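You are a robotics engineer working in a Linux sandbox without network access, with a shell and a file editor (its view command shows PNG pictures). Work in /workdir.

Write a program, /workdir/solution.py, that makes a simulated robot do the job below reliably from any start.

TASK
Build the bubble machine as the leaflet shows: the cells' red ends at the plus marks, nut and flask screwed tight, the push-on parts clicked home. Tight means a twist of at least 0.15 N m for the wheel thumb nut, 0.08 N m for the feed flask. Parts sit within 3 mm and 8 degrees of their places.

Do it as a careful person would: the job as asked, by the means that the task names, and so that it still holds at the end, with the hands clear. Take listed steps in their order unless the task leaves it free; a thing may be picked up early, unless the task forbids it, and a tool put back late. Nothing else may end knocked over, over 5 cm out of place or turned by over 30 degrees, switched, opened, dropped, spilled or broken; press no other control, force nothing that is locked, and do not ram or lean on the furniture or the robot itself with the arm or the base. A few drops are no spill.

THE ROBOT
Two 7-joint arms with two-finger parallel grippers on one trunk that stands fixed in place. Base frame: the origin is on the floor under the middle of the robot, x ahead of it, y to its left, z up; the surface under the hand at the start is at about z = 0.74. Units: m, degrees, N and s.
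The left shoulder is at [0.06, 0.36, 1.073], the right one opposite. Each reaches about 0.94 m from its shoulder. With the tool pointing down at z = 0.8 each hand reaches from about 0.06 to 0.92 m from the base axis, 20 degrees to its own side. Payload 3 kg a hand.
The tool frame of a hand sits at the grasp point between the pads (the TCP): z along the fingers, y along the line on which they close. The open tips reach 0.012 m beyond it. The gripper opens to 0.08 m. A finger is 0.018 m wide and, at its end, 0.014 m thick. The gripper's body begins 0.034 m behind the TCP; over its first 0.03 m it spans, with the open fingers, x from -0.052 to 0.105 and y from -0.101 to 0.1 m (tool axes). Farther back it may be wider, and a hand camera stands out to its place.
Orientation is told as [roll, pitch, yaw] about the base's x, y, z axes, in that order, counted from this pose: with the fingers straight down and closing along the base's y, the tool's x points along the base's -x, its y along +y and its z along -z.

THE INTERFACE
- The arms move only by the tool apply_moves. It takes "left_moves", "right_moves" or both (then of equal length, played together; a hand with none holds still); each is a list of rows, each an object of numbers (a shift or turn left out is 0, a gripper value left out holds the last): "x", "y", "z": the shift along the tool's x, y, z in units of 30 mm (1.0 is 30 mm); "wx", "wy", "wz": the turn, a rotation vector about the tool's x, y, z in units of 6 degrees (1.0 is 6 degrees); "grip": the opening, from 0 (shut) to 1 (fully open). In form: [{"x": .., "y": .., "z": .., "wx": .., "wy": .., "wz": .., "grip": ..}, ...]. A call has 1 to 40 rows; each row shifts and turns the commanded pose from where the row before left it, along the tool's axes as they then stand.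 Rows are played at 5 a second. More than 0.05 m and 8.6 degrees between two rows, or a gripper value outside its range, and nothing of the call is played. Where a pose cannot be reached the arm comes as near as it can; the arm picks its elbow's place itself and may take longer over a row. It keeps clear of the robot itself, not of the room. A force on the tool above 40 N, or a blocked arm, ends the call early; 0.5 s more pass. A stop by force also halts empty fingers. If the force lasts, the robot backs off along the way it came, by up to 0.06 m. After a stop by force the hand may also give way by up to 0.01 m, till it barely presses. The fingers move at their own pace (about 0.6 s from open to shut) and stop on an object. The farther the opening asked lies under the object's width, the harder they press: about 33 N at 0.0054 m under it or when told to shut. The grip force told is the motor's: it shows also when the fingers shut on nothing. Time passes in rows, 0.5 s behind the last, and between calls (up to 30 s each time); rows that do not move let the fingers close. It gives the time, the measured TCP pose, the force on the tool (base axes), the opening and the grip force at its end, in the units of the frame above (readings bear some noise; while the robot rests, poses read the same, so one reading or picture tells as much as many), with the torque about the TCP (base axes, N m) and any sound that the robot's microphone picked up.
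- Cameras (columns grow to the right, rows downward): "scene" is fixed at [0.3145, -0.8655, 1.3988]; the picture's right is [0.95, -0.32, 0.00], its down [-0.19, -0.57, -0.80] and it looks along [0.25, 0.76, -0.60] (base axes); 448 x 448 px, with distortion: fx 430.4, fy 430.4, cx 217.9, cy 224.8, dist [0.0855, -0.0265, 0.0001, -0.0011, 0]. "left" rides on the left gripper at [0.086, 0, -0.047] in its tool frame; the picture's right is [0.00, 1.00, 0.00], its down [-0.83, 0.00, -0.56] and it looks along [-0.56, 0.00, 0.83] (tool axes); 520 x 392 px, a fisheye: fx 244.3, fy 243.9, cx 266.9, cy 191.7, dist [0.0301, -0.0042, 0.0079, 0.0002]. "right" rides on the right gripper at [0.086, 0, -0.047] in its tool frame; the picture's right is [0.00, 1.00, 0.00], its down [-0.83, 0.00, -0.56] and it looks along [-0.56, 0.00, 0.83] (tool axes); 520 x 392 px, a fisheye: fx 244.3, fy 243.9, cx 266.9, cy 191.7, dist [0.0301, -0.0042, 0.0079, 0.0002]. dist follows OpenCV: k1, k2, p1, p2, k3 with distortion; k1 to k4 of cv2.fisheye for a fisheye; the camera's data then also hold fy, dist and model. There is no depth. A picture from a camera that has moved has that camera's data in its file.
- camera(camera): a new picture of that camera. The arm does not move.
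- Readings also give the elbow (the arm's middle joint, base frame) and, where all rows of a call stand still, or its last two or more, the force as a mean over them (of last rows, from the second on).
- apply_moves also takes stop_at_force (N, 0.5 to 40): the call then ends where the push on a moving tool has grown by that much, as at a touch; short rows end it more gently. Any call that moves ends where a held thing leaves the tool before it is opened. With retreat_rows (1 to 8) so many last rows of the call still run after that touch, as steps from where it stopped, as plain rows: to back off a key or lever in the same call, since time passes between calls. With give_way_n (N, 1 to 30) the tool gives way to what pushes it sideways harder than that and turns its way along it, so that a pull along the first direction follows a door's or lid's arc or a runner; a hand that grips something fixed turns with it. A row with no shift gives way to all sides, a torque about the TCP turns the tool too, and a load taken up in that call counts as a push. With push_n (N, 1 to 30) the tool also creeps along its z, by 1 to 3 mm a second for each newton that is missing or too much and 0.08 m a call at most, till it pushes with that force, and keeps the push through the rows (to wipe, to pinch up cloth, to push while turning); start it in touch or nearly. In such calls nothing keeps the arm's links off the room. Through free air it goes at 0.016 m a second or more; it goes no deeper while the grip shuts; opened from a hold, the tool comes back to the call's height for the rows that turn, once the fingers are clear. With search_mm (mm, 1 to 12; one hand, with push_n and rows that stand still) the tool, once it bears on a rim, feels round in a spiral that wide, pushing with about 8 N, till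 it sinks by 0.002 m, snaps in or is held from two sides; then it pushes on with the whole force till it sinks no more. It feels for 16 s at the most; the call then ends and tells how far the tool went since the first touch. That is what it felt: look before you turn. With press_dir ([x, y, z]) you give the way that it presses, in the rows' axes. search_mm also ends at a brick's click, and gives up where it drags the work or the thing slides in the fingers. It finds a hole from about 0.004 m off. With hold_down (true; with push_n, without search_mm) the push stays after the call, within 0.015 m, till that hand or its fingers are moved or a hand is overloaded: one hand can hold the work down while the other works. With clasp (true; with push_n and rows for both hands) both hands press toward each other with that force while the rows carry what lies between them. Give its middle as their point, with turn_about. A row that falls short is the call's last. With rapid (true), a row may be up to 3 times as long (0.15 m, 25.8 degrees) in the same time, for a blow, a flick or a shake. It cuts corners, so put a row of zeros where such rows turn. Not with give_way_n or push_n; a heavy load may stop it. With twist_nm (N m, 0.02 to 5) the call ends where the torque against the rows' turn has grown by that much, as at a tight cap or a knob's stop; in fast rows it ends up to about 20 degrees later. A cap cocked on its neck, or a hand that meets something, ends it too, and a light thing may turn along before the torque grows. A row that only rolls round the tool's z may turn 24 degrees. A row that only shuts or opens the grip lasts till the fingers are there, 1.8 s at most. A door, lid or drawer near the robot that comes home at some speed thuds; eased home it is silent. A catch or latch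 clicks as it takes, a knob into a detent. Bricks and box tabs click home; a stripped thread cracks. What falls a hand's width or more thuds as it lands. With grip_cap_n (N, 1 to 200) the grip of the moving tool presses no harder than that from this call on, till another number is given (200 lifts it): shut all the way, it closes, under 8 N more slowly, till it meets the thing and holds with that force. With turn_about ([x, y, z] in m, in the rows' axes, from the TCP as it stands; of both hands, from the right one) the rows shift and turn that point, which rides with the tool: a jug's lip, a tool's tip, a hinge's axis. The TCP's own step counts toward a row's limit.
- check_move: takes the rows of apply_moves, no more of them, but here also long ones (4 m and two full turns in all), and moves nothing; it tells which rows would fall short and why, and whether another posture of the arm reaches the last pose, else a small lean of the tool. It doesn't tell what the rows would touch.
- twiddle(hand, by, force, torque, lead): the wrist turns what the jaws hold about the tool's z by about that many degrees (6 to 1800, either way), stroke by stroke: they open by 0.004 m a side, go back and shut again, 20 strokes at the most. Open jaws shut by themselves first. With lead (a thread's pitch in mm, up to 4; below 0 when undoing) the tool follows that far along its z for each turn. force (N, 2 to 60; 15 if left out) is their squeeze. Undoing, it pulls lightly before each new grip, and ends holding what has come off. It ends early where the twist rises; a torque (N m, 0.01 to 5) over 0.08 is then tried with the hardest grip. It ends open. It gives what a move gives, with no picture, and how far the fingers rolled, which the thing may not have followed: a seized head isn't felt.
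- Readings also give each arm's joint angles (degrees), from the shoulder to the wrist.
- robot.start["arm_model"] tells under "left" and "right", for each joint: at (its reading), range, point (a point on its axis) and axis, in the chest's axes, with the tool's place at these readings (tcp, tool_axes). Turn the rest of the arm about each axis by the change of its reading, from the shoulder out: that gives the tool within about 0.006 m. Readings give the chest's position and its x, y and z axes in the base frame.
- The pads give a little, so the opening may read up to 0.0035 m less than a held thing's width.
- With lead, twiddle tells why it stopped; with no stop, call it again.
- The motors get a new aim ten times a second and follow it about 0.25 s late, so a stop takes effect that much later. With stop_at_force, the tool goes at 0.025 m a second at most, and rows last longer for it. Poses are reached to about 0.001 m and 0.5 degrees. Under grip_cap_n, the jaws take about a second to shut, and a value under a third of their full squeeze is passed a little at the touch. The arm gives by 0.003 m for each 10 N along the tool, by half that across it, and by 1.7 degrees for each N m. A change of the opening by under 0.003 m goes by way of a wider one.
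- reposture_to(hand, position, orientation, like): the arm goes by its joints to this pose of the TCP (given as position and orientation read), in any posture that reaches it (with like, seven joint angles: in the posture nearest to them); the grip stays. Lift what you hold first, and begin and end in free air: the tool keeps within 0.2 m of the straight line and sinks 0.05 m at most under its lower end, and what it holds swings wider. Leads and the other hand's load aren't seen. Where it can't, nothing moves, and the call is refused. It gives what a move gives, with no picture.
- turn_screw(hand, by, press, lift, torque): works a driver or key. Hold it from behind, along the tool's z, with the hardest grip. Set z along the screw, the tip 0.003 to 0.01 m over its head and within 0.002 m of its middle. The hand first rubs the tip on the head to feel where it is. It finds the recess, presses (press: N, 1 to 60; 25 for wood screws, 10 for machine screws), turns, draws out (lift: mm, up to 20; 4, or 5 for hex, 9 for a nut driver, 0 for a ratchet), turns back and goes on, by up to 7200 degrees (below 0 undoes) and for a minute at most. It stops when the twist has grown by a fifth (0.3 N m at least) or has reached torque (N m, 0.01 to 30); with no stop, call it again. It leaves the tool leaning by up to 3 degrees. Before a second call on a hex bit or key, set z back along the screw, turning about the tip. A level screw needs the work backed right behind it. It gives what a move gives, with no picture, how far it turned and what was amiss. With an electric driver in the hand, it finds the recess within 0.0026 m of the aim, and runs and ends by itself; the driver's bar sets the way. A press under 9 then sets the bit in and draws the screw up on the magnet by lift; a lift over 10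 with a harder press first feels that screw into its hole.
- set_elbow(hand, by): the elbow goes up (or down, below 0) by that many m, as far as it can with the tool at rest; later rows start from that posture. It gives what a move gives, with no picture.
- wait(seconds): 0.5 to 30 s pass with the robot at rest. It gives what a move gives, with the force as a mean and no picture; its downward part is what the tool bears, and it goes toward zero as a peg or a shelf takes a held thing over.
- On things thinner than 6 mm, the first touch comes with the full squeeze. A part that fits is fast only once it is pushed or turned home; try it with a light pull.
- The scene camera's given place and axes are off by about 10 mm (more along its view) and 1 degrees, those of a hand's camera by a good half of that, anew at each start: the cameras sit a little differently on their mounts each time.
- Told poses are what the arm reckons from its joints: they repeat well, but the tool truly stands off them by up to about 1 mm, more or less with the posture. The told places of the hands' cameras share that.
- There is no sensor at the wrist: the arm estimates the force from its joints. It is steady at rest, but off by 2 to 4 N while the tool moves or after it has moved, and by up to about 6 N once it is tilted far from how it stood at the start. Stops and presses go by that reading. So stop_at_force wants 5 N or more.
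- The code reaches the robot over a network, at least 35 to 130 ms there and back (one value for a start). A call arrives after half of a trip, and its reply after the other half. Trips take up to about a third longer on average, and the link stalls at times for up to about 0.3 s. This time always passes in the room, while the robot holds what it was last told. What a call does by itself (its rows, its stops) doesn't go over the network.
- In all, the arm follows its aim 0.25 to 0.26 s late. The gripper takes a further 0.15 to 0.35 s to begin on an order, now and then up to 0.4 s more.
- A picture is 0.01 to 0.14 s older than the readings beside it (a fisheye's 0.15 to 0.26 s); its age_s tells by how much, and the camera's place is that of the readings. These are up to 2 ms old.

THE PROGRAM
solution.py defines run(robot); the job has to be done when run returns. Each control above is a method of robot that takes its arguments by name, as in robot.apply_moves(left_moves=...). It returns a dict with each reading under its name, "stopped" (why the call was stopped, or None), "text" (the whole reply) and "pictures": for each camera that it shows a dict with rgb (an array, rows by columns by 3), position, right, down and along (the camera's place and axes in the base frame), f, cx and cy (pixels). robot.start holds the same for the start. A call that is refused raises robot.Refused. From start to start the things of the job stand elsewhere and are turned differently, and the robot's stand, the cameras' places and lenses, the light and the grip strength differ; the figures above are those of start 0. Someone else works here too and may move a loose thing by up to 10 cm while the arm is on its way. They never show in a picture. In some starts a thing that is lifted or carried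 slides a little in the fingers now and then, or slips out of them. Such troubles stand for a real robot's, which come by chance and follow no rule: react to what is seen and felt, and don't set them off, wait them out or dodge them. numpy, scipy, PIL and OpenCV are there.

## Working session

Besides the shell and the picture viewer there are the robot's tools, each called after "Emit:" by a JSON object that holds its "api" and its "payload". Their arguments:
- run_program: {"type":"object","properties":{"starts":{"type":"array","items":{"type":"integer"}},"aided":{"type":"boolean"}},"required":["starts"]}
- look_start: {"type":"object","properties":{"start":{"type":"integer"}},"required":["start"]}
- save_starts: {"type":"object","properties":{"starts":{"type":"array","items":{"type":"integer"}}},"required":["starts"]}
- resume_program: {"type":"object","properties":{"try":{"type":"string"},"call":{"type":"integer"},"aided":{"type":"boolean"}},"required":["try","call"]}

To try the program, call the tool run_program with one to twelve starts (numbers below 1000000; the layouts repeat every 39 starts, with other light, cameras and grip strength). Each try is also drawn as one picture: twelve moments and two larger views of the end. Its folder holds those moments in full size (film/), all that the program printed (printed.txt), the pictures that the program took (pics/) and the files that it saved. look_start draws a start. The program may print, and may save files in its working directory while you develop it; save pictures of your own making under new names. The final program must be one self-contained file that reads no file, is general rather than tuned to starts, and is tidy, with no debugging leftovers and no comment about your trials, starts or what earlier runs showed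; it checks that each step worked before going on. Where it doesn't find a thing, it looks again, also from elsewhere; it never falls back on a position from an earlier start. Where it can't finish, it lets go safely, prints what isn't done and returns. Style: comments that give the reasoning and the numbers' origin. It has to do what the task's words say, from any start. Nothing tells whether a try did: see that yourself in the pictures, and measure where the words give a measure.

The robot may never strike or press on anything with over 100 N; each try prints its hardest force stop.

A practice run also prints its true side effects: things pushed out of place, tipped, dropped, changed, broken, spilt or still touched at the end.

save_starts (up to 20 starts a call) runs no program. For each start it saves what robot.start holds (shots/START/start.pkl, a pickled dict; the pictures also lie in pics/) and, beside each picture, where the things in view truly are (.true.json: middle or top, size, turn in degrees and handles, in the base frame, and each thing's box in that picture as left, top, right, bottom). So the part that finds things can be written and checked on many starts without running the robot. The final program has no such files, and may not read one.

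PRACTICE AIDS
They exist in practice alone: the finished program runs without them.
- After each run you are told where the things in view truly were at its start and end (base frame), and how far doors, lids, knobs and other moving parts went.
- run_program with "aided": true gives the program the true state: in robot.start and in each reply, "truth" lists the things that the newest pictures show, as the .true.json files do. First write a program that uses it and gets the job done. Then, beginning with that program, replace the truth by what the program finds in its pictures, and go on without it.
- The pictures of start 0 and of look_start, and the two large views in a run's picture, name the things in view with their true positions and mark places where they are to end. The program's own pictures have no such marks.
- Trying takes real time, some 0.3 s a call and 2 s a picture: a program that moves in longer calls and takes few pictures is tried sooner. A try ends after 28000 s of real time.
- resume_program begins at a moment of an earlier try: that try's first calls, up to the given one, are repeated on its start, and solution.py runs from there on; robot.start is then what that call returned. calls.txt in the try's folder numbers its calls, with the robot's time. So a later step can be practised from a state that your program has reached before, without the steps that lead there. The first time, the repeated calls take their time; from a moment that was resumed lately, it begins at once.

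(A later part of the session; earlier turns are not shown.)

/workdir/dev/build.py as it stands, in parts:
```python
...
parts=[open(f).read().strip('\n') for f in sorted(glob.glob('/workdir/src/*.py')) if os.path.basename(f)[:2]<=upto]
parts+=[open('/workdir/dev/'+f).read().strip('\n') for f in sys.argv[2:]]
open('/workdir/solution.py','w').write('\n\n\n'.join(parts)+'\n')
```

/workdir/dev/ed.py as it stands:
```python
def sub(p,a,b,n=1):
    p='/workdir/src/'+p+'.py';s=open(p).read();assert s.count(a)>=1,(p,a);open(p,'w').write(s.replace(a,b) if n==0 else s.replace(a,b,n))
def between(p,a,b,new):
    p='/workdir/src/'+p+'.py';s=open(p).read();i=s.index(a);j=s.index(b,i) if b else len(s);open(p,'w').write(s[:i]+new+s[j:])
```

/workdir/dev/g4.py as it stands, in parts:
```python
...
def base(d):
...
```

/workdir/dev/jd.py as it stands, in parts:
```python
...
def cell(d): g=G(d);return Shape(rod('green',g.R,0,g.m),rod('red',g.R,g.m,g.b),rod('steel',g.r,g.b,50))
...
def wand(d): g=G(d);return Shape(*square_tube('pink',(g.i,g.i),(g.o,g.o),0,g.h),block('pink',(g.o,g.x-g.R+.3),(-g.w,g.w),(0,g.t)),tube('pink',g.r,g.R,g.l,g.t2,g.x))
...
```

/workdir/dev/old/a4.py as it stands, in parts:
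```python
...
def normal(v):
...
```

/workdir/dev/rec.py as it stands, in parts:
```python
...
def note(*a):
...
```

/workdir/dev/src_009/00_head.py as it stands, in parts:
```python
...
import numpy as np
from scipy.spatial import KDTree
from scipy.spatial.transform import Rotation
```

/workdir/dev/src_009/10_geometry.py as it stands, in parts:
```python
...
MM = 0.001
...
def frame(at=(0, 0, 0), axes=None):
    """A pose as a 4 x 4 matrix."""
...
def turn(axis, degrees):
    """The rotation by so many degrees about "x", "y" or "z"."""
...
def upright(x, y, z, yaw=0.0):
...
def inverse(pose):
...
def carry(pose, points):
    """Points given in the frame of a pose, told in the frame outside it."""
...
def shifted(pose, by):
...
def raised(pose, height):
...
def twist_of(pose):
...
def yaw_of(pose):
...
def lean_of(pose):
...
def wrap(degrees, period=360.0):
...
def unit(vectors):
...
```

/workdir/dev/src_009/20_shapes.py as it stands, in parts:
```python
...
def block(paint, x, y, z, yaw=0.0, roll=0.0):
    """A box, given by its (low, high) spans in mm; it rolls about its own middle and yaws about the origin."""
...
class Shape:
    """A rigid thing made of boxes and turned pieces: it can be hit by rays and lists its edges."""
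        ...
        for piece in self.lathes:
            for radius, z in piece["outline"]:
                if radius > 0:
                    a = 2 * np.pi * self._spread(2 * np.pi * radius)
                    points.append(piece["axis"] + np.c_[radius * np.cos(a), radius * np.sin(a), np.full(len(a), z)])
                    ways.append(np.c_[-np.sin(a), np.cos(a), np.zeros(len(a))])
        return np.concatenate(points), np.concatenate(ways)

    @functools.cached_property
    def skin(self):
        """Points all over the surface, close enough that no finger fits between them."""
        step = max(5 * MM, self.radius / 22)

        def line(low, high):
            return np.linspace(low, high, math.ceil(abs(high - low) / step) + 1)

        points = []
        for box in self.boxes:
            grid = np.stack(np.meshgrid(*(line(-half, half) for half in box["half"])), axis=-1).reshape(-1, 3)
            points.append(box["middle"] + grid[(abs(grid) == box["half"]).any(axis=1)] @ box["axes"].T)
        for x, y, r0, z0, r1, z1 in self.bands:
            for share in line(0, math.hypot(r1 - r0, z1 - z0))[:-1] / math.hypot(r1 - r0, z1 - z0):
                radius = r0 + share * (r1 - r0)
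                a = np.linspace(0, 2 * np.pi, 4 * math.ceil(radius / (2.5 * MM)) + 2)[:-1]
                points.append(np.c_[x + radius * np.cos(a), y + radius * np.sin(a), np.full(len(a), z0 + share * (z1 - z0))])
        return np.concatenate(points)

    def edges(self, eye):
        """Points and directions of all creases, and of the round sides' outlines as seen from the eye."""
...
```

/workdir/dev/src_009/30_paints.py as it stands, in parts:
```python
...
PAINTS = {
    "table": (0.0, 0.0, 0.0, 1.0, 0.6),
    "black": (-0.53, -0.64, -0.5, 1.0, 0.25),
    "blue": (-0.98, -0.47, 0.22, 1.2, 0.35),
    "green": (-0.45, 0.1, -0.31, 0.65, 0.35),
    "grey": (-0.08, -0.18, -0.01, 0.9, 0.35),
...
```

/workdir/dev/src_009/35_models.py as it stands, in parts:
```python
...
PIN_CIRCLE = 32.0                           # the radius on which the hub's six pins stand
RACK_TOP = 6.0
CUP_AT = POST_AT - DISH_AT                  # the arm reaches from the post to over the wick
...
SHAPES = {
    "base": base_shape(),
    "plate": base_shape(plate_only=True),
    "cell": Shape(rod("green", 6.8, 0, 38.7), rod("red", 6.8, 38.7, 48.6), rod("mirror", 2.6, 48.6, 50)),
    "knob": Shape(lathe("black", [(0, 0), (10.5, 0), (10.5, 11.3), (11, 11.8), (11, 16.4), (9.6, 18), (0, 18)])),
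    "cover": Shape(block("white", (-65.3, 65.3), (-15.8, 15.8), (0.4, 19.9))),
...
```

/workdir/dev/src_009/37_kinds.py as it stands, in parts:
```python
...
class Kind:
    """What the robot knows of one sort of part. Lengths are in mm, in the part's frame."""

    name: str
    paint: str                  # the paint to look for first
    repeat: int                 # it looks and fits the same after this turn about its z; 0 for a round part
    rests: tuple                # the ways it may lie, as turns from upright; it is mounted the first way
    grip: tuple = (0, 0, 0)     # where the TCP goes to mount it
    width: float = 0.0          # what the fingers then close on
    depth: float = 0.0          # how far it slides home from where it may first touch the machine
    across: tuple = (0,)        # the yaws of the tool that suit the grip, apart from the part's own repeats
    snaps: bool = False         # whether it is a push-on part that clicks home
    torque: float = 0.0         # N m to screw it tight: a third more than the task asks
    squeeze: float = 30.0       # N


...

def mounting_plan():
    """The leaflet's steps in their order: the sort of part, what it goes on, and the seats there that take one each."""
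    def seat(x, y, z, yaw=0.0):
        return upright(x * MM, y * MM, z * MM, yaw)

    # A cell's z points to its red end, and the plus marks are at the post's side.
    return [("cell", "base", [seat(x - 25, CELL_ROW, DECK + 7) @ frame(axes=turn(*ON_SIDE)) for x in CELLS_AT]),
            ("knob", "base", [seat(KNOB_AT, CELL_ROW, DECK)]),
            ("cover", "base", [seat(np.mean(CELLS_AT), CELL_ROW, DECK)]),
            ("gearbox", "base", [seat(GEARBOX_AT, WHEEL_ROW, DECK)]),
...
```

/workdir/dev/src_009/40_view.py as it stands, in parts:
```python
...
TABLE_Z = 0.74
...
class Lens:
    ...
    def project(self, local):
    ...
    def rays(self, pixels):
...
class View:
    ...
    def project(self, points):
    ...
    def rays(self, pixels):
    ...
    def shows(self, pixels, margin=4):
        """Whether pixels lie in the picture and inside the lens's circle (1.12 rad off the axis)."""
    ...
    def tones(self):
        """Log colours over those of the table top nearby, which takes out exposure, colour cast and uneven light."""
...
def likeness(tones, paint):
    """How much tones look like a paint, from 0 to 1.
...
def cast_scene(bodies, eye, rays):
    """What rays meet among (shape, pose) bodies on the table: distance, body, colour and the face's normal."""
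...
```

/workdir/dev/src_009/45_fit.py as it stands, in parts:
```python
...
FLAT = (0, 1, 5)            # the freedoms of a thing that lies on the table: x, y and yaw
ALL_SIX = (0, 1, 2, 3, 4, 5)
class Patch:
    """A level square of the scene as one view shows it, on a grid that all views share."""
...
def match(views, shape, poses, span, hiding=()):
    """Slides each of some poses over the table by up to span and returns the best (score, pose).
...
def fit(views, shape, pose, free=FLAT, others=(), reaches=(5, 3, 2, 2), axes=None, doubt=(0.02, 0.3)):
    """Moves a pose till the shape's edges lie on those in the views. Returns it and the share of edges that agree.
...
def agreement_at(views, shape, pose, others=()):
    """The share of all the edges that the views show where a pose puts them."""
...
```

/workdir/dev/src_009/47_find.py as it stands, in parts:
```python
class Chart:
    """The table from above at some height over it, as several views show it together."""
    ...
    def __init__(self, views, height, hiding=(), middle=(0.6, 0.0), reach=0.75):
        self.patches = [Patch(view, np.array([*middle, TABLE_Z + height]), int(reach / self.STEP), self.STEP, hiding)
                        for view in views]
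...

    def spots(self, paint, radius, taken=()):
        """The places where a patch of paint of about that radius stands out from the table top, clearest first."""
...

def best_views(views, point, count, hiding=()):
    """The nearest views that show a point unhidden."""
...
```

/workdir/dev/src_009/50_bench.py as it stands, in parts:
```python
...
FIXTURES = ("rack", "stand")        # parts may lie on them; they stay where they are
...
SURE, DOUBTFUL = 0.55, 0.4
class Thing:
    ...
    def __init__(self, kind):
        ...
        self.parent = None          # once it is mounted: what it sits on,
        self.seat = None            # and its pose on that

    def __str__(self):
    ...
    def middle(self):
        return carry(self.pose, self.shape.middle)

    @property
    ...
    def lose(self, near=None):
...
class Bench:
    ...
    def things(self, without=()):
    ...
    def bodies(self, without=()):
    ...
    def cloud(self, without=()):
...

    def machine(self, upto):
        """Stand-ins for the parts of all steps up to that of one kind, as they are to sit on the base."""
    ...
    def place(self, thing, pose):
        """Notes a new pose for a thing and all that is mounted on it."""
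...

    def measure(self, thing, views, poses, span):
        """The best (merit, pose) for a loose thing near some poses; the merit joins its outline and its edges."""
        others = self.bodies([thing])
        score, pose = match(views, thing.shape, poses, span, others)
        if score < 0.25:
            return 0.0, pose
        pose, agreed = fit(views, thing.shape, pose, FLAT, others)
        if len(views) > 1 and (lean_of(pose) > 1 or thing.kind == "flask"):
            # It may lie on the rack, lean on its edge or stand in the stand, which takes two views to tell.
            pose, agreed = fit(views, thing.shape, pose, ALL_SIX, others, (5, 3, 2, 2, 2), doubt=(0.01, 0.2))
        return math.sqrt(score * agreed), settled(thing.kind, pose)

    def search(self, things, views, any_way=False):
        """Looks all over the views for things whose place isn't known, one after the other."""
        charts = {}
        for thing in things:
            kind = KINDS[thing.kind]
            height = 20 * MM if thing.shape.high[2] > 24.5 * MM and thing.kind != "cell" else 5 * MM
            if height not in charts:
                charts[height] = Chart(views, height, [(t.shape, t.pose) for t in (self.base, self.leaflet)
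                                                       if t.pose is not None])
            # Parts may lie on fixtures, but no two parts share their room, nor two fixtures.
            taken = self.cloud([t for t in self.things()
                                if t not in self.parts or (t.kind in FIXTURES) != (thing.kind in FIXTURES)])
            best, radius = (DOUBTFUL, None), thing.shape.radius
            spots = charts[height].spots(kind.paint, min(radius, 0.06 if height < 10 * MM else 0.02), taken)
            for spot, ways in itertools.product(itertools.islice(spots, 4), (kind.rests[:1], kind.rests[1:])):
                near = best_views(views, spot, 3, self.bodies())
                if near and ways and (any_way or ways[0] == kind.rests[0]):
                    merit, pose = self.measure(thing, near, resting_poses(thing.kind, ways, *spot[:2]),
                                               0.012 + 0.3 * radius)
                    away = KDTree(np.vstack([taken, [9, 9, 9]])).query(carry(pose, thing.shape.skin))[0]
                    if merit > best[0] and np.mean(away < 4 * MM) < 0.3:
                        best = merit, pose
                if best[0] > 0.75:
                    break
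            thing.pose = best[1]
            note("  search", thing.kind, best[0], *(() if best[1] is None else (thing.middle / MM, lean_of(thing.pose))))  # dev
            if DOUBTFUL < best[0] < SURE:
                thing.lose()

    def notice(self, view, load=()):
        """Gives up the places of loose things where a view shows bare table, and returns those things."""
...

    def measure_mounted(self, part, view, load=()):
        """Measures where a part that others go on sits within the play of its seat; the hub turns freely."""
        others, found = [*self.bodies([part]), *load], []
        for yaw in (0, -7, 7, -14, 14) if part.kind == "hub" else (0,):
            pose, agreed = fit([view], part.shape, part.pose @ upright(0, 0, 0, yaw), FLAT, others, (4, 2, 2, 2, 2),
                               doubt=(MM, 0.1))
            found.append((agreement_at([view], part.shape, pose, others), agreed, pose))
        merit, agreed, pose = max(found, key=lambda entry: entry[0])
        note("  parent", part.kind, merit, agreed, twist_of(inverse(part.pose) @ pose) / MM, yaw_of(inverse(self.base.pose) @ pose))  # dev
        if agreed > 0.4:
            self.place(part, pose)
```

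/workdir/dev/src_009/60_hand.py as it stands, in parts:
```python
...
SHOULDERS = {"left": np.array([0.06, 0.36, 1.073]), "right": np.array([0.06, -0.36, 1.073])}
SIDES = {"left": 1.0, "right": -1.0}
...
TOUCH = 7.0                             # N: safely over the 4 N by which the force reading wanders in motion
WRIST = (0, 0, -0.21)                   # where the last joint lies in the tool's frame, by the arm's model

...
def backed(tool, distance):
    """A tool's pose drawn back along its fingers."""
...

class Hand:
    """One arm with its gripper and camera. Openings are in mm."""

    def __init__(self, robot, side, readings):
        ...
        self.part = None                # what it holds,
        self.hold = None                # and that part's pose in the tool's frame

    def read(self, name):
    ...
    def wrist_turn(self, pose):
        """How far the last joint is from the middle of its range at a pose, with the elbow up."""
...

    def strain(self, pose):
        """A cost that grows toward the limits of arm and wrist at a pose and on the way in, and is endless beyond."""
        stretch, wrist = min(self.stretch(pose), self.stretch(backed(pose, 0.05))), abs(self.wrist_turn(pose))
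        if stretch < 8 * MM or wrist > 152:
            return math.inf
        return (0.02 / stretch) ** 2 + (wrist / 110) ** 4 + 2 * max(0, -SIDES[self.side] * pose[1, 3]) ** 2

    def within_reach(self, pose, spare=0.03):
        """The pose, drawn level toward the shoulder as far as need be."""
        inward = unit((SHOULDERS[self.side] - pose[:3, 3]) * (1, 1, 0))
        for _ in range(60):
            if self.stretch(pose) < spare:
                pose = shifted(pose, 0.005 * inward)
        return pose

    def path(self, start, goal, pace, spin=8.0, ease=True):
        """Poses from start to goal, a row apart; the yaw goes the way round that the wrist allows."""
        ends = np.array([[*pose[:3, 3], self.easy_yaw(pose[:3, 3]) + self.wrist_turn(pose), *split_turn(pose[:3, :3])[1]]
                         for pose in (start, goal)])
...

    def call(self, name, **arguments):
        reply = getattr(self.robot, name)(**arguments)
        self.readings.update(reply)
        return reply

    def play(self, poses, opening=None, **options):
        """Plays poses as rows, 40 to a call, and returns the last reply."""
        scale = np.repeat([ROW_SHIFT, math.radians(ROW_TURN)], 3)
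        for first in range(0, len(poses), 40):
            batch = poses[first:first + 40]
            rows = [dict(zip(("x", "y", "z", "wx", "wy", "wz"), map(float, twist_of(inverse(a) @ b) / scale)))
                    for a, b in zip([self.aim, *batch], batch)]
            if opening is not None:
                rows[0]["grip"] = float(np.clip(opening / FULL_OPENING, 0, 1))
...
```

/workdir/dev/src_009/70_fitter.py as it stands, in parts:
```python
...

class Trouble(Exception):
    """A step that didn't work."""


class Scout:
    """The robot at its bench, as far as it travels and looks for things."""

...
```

View /workdir/v/a.png

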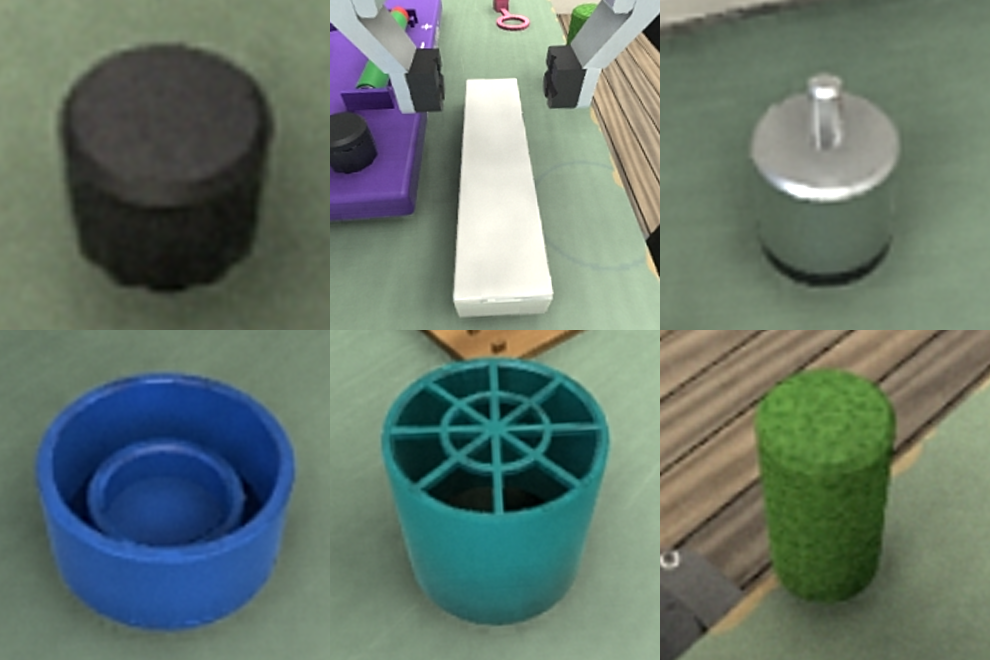

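```bash
cd /workdir && cat > /tmp/e1.py <<'E'
import sys;sys.path.insert(0,'/workdir/dev')
from ed import *
between('37_kinds','    rests: tuple ','def mounting_plan','''    rests: tuple                # the ways it may lie; it is mounted the first way
    grip: tuple = (0, 0, 0)     # where the TCP goes to mount it
    width: float = 0.0          # what the fingers then close on
    depth: float = 0.0          # how far it slides home from where it may first touch the machine
    across: tuple = (0,)        # the yaws of the tool that suit the grip, apart from the part's own repeats
    handles: tuple = ()         # more places to pick it up by: x, z, the axis on which the fingers close, the width
    snaps: bool = False         # whether it is a push-on part that clicks home
    lead: float = 0.0           # how far a screwed part sinks in one turn,
    torque: float = 0.0         # and the N m to tighten it with: a third more than the task asks
    squeeze: float = 30.0       # N


# A way to lie is the lean of a part's z and its roll about that; the odd ones follow from the shapes' hulls.
UPRIGHT, ON_SIDE, ON_FLANK, ON_END, UPSIDE_DOWN = (0, 0), (90, 0), (90, 90), (90, 180), (180, 0)
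# The fingertips reach 12 mm beyond the TCP, so each grip is high enough for them to clear what lies below.
KINDS = {
    "cell": Kind("battery cell", "green", 0, (ON_SIDE, UPRIGHT), (-6.5, 0, 25), 13.6, 11.5, (0, 180)),
    "knob": Kind("speed knob", "black", 0, (UPRIGHT, ON_SIDE), (0, 0, 15), 22, 11.5, snaps=True),
    "cover": Kind("battery cover", "white", 180, (UPRIGHT, ON_FLANK), (0, 0, 16), 31.6, 14,
                  handles=((35, 10, "y", 31.6),), snaps=True),
    "gearbox": Kind("wheel gearbox", "yellow", 180, (UPRIGHT, ON_SIDE, ON_FLANK, (107, 0)), (0, 0, 59), 18, 11,
                    (0, 30, 60, 90, 120, 150)),
    "motor": Kind("fan motor", "steel", 0, (UPRIGHT, ON_SIDE), (0, 0, 26), 24, 11.5, snaps=True),
    "fan": Kind("fan", "orange", 72, (UPRIGHT, (129, 20), UPSIDE_DOWN), (0, 0, 25.5), 15.4, 12, (0, 18, 36, 54),
                snaps=True),
    "dish": Kind("drip dish", "blue", 0, (UPRIGHT, ON_SIDE, UPSIDE_DOWN), (0, 0, 24), 52, 5.5),
    "duct": Kind("air duct", "teal", 0, (UPRIGHT, ON_SIDE), (0, 0, 50), 57, 50, snaps=True),
    "wick": Kind("foam wick", "olive", 0, (UPRIGHT, ON_SIDE), (0, 0, 48), 26, 9.5, squeeze=15),
    "hub": Kind("wheel hub", "white", 60, (UPRIGHT, UPSIDE_DOWN), (0, 0, 19), 21.8, 33),
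    "wand": Kind("bubble wand", "pink", 360, (UPRIGHT, ON_END, (90, 101), (90, -101), (169, 0)), (2, 0, 14), 14, 13,
                 (0, 180), ((43.4, 1.5, "y", 33.6), (43.4, 1.5, "z", 3.1))),
    "nut": Kind("wheel thumb nut", "red", 0, (UPRIGHT, UPSIDE_DOWN), (0, 0, 17.5), 27, 15,
                handles=((0, 1, "y", 59.3),), lead=1, torque=0.2),
    "arm": Kind("feed arm", "grey", 360, (UPRIGHT, ON_END, (90, 96), (90, -96), UPSIDE_DOWN), (0, 0, 14.5), 17.8, 12,
                (0, 180), ((CUP_AT, 8, "y", 29.4), (CUP_AT, 8, "z", 16)), snaps=True),
    "flask": Kind("feed flask", "sky", 0, (UPRIGHT, ON_SIDE, UPSIDE_DOWN), (0, 0, 50), 34, 12, lead=3, torque=0.11),
    "stand": Kind("flask stand", "wood", 90, (UPRIGHT,)),
    "rack": Kind("cell rack", "wood", 180, (UPRIGHT,)),
}


def tipped(way):
    return frame(axes=turn("y", way[0]) @ turn("z", way[1]))


def resting(kind, way, x, y, yaw):
    """The pose of a thing that touches the table lying one way, with its middle over x, y."""
    shape, pose = SHAPES[kind], tipped(way)
    middle = carry(pose, shape.middle)
    lowest = carry(pose, shape.crease_points)[:, 2].min() if way[0] else 0
    return upright(x, y, TABLE_Z, yaw) @ shifted(pose, -np.array([middle[0], middle[1], lowest]))


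def resting_poses(kind, ways, x, y):
    """All the poses that it may have there, 12 degrees apart."""
    return [resting(kind, way, x, y, yaw) for way in ways
            for yaw in range(0, 360 if way[0] % 180 else KINDS[kind].repeat or 1, 12)]


def settled(kind, pose):
    """A fitted pose without what pictures can't tell: a lean of a few degrees, a mm of height, a round part's roll."""
    lean, shape = lean_of(pose), SHAPES[kind]
    middle, bearing = carry(pose, shape.middle), math.degrees(math.atan2(pose[1, 2], pose[0, 2]))
    if lean < 6:
        level = frame(middle, turn("z", yaw_of(pose))) @ frame(-shape.middle)
        return level if level[2, 3] > TABLE_Z + 2.5 * MM else upright(*level[:2, 3], TABLE_Z, yaw_of(pose))
    if KINDS[kind].repeat or lean > 174:
        return pose
    if kind == "cell" and abs(lean - 90) < 3 and middle[2] < TABLE_Z + 16 * MM:
        level = resting(kind, ON_SIDE, *middle[:2], bearing)
        return raised(level, RACK_TOP * MM if middle[2] - level[2, 3] > RACK_TOP / 2 * MM else 0)
    return frame(middle, turn("z", bearing) @ turn("y", lean)) @ frame(-shape.middle)


def misfit(kind, pose, seat):
    """How a part's middle lies from its place at a seat, in mm, and by how many degrees it is turned from it."""
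    middle, repeat, local = SHAPES[kind].middle, KINDS[kind].repeat, inverse(seat) @ pose
    return ((carry(pose, middle) - carry(seat, middle)) / MM,
            math.hypot(lean_of(local), wrap(yaw_of(local), repeat) if repeat else 0))


''')
sub('37_kinds','@ frame(axes=turn(*ON_SIDE))','@ tipped(ON_SIDE)')

sub('35_models','''@functools.cache
def gripper_shape''','''@functools.cache
def wheel_shape(pins):
    """The hub with wands on some of its pins. Their sockets show its turn; their rings have too much play for that."""
    pieces = [piece for pin in pins for piece in (
        block("pink", (PIN_CIRCLE - 7, PIN_CIRCLE + 7), (-7, 7), (3.5, 17.4), yaw=60 * pin),
        block("pink", (PIN_CIRCLE + 7, PIN_CIRCLE + 17), (-2.9, 2.9), (3.2, 6.4), yaw=60 * pin))]
    return Shape(*SHAPES["hub"].boxes, *SHAPES["hub"].lathes, *pieces)


@functools.cache
def gripper_shape''')

between('47_find','        self.patches = [','    def spots','''        self.tones, self.weights, self.layers = [], [], {}
        for view in views:
            patch = Patch(view, np.array([*middle, TABLE_Z + height]), int(reach / self.STEP), self.STEP, hiding)
            self.points = patch.points
            self.tones.append(patch.tones)
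            # A view counts by the number of its pixels that fall on a cell.
            weight = (patch.seen & np.isinf(patch.depth)) / np.linalg.norm(self.points - view.eye, axis=-1) ** 3
            self.weights.append(weight.astype(np.float32))

    def layer(self, paint):
        if paint not in self.layers:
            total = sum(weight * likeness(tones, paint) for tones, weight in zip(self.tones, self.weights))
            self.layers[paint] = (total / (sum(self.weights) + 1e-3)).astype(np.float32)
        return self.layers[paint]

''')
sub('47_find','''def best_views(''','''class Traces:
    """Where several views show the paints of a shape that none of the known bodies accounts for.

    This finds a dropped part that lies any way and at any height, as on the machine.
    """

    def __init__(self, views, shape, bodies):
        self.shape, self.maps, paints = shape, [], set(shape.paints) - {"mirror"}
        for view in views:
            size = view.rgb.shape[1::-1]
            pixels = np.stack(np.meshgrid(*(np.arange(0.5, side, 2) for side in size)), axis=-1)
            depth, _, colour, _ = cast_scene([view.gripper, *bodies], view.eye, view.rays(pixels).reshape(-1, 3))
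            known = np.any([(colour == PAINTS[paint][:3]).all(axis=1) for paint in paints], axis=0)
            known, depth = (cv2.resize(values.reshape(pixels.shape[:2]).astype(np.float32), size,
                                       interpolation=cv2.INTER_NEAREST) for values in (known, depth))
            own = cv2.dilate(np.max([likeness(view.tones, paint) for paint in paints], axis=0), np.ones((3, 3)))
            self.maps.append((view, own * (2 - cv2.dilate(known, np.ones((5, 5)))) - 1, depth))

    def cube(self, middle, cells, step):
        """Points on a grid, and how much the views speak for (1) or against (-1) the shape being at each."""
        points = middle + step * np.stack(np.meshgrid(*(np.arange(-n, n + 1) for n in cells), indexing="ij"), axis=-1)
        votes, voters = 0, 0
        for view, vote, depth in self.maps:
            pixels = view.project(points)
            seen = view.shows(pixels)
            columns, rows = np.moveaxis(np.round(pixels * seen[..., None]).astype(int), -1, 0)
            seen &= depth[rows, columns] > np.linalg.norm(points - view.eye, axis=-1) - MM
            votes, voters = votes + seen * vote[rows, columns], voters + seen
        return points, votes / np.maximum(voters, 2)

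    def spots(self, near):
        """The clearest traces within 0.2 m of a point, up to the machine's height."""
        points, votes = self.cube(np.array([*near[:2], TABLE_Z + 0.08]), (40, 40, 16), 5 * MM)
        merit = gaussian_filter(np.maximum(votes, 0) ** 3, 1.0)
        while merit.max() > 0.02:
            spot = points[np.unravel_index(merit.argmax(), merit.shape)]
            yield spot
            merit[np.linalg.norm(points - spot, axis=-1) < 0.03 + self.shape.radius] = 0

    def poses(self, spot, count=6, tries=1500):
        """The best few distinct poses for the shape to lie within the trace at a spot, by random climbing."""
        shape, random, step = self.shape, np.random.default_rng(0), self.shape.radius / 15
        points, votes = self.cube(spot, (32, 32, 32), step)
        skin = shape.skin[random.choice(len(shape.skin), 80)] - shape.middle
        field, odds = gaussian_filter(votes, 0.7), np.maximum(votes, 0.01).ravel() ** 6

        def rate(middles, turns):
            cells = (middles[:, None] + skin @ turns.as_matrix().transpose(0, 2, 1) - points[0, 0, 0]) / step
            return field[tuple(np.moveaxis(np.clip(np.round(cells).astype(int), 0, 64), -1, 0))].mean(axis=1)

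        turns = Rotation.from_quat(random.normal(size=(tries, 4)))
        middles = (points.reshape(-1, 3)[random.choice(len(odds), tries, p=odds / odds.sum())]
                   - turns.apply(skin[random.integers(len(skin), size=tries)]))
        scores = rate(middles, turns)
        for spread in np.geomspace(0.5, 0.03, 90):
            new_middles = middles + 0.4 * spread * shape.radius * random.normal(size=(tries, 3))
            new_turns = Rotation.from_rotvec(spread * random.normal(size=(tries, 3))) * turns
            new_scores = rate(new_middles, new_turns)
            better = new_scores > scores
            middles[better], scores[better] = new_middles[better], new_scores[better]
            turns = Rotation.from_quat(np.where(better[:, None], new_turns.as_quat(), turns.as_quat()))
        axes = turns.as_matrix()
        for _ in range(count):
            best = scores.argmax()
            yield frame(middles[best], axes[best]) @ frame(-shape.middle)
            alike = axes[:, :, 2] @ axes[best, :, 2] > 0.9
            scores[alike & (np.linalg.norm(middles - middles[best], axis=1) < 0.25 * shape.radius)] = -1


def best_views(''')
sub('00_head','from scipy.spatial import KDTree','from scipy.ndimage import gaussian_filter\nfrom scipy.spatial import KDTree')

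sub('50_bench','''        self.seat = None            # and its pose on that
''','''        self.seat = None            # its pose on that,
        self.number = None          # and which of its step's seats that is
''')
sub('50_bench','''        return carry(self.pose, self.shape.middle)
''','''        return self.last_seen if self.pose is None else carry(self.pose, self.shape.middle)
''')
sub('50_bench','''    def machine(self, upto):''','''    def open_step(self):
        """The first step that isn't done: the sort of part, what it goes on and the free seats there, by number."""
        for kind, on, seats in mounting_plan():
            done = [part.number for part in self.parts if part.kind == kind and part.parent]
            if len(done) < len(seats):
                return kind, self.named(on), {n: seat for n, seat in enumerate(seats) if n not in done}
        return None

    def named(self, kind):
        return next(thing for thing in (self.base, *self.parts) if thing.kind == kind)

    def strays(self):
        """The loose parts that lie on the machine."""
        def over_plate(part):
            return (abs(carry(inverse(self.base.pose) @ part.pose, part.shape.skin)[:, :2])
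                    < SHAPES["plate"].high[:2] - 2 * MM).all(axis=1).any()

        return [part for part in self.things() if part.loose and over_plate(part)]

    def machine(self, upto):''')
between('50_bench','    def measure(self, thing','    def notice','''    def measure(self, thing, views, poses, span):
        """The best (merit, pose) for a loose thing near some poses; the merit joins its outline and its edges."""
        others = self.bodies([thing])
        score, pose = match(views, thing.shape, poses, span, others)
        if score < 0.25:
            return 0.0, pose
        pose, agreed = fit(views, thing.shape, pose, FLAT, others)
        if len(views) > 1 and (lean_of(pose) > 0.01 or thing.kind == "flask"):
            # It may lie on the rack, lean on its edge or stand in the stand, which takes two views to tell.
            pose, agreed = fit(views, thing.shape, pose, ALL_SIX, others, (5, 3, 2, 2, 2), doubt=(0.01, 0.2))
        return math.sqrt(score * agreed), settled(thing.kind, pose)

    def finds_on_table(self, thing, views, charts, any_way):
        """The (merit, pose) of each likely place for a thing on the table."""
        kind, radius = KINDS[thing.kind], thing.shape.radius
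        height = 20 * MM if thing.shape.high[2] > 24.5 * MM and thing.kind != "cell" else 5 * MM
        if height not in charts:
            charts[height] = Chart(views, height, self.bodies(self.parts))
        # Parts may lie on fixtures, but no two parts share their room, nor two fixtures.
        taken = self.cloud([t for t in self.things()
                            if t not in self.parts or (t.kind in FIXTURES) != (thing.kind in FIXTURES)])
        spots = charts[height].spots(kind.paint, min(radius, 0.06 if height < 10 * MM else 0.02), taken)
        for spot, ways in itertools.product(itertools.islice(spots, 4), (kind.rests[:1], kind.rests[1:] * any_way)):
            near = best_views(views, spot, 3, self.bodies())
            if near and ways:
                merit, pose = self.measure(thing, near, resting_poses(thing.kind, ways, *spot[:2]), 0.012 + 0.3 * radius)
                away = KDTree(np.vstack([taken, [9, 9, 9]])).query(carry(pose, thing.shape.skin))[0]
                if np.mean(away < 4 * MM) < 0.3:
                    yield merit, pose

    def finds_on_top(self, thing, views):
        """The same for a thing that may have fallen on others near where it was last seen."""
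        traces = Traces(views, thing.shape, self.bodies([thing]))
        for spot in itertools.islice(traces.spots(thing.last_seen), 2):
            near = best_views(views, spot, 4, self.bodies([thing]))
            if len(near) > 1:
                yield max((self.measure(thing, near, [pose], 3 * MM) for pose in traces.poses(spot)),
                          key=lambda find: find[0])

    def search(self, things, views, any_way=False):
        """Looks all over the views for things whose place isn't known, one after the other."""
        charts = {}
        for thing in things:
            finds, best = self.finds_on_table(thing, views, charts, any_way), (DOUBTFUL, None)
            if thing.last_seen is not None:
                finds = itertools.chain(finds, self.finds_on_top(thing, views))
            for find in finds:
                best = max(best, find, key=lambda entry: entry[0])
                if best[0] > 0.75:
                    break
            thing.pose = best[1]
            note("  search", thing.kind, best[0], *(() if best[1] is None else (thing.middle / MM, lean_of(thing.pose))))  # dev
            if DOUBTFUL < best[0] < SURE:
                thing.lose()

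''')
between('50_bench','    def measure_mounted',None,'''    def measure_mounted(self, part, view, load=()):
        """Measures where a part that others go on sits within the play of its seat; the hub turns freely."""
        wands = [wand for wand in self.parts if wand.kind == "wand" and wand.parent is part]
        shape = wheel_shape(tuple(sorted(wand.number for wand in wands))) if wands else part.shape
        others, found = [*self.bodies([part, *wands]), *load], []
        for yaw in (0, -7, 7, -14, 14, -21, 21, -28, 28) if part.kind == "hub" else (0,):
            pose, agreed = fit([view], shape, part.pose @ upright(0, 0, 0, yaw), FLAT, others, (4, 2, 2, 2, 2),
                               doubt=(MM, 0.1))
            found.append((agreement_at([view], shape, pose, others), agreed, pose))
        merit, agreed, pose = max(found, key=lambda entry: entry[0])
        note("  parent", part.kind, merit, agreed, twist_of(inverse(part.pose) @ pose) / MM, yaw_of(inverse(self.base.pose) @ pose))  # dev
        if agreed > 0.4:
            self.place(part, pose)

    def sits_right(self, part, views):
        """Whether views show a mounted part down on its seat: to 2.5 mm and 6 degrees, inside the task's limits."""
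        pose, agreed = fit(views, part.shape, part.pose, ALL_SIX, self.bodies([part]), (8, 5, 3, 2, 2),
                           doubt=((MM, MM, 5 * MM), (0.02, 0.02, 0.1)))
        off, turned = misfit(part.kind, pose, part.pose)
        note("  seated", part.kind, agreed, off, turned)  # dev
        return agreed > 0.45 and off[2] < 2.5 and turned < 6
''')

# hand
sub('60_hand','''WRIST = (0, 0, -0.21) ''','''FOLDED = 0.493                          # the most stretch left in an arm, 5 degrees before the elbow's stop
WRIST = (0, 0, -0.21) ''')
sub('60_hand','''class Hand:
''','''class Trouble(Exception):
    """A step that didn't work."""


class Hand:
''')
sub('60_hand','''        self.hold = None                # and that part's pose in the tool's frame
''','''        self.hold = None                # that part's pose in the tool's frame,
        self.width = 0.0                # and the opening at which the fingers stopped on it
''')
between('60_hand','    def strain(','    def path(','''    def strain(self, pose):
        """A cost that grows toward the limits of arm and wrist at a pose and on the way in, and is endless beyond."""
        stretches, wrist = (self.stretch(pose), self.stretch(backed(pose, 0.05))), abs(self.wrist_turn(pose))
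        slack = min(*stretches, FOLDED - max(stretches))
        if slack < 8 * MM or wrist > 152:
            return math.inf
        return (0.02 / slack) ** 2 + (wrist / 110) ** 4 + 2 * max(0, -SIDES[self.side] * pose[1, 3]) ** 2

    def within_reach(self, pose, spare=0.03):
        """The pose, shifted level toward the shoulder or away from it as far as need be."""
        inward = unit((SHOULDERS[self.side] - pose[:3, 3]) * (1, 1, 0))
        for _ in range(60):
            stretch = self.stretch(pose)
            if not spare < stretch < FOLDED - spare:
                pose = shifted(pose, math.copysign(5 * MM, FOLDED / 2 - stretch) * inward)
        return pose

''')
between('60_hand','    def call(','    def play(','''    def call(self, name, **arguments):
        """Calls one of the robot's controls, notes the readings, and checks that a held part is still there."""
        before = self.pose[:3, 3]
        reply = getattr(self.robot, name)(**arguments)
        self.readings.update(reply)
        if self.part and (self.opening < 0.7 * self.width or "left the tool" in reply["text"]):
            part, self.part, back = self.part, None, before - self.pose[:3, 3]
            # The fingers take a moment to shut and the arm to stop, so it fell a little way back.
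            part.lose(self.pose[:3, 3] + unit(back) * min(0.1, np.linalg.norm(back)))
            raise Trouble(f"{part} slipped out of the fingers")
        return reply

''')
E
python /tmp/e1.py && grep -n "class Trouble" src/*
```

```text
src/60_hand.py:30:class Trouble(Exception):
src/70_fitter.py:3:class Trouble(Exception):
```

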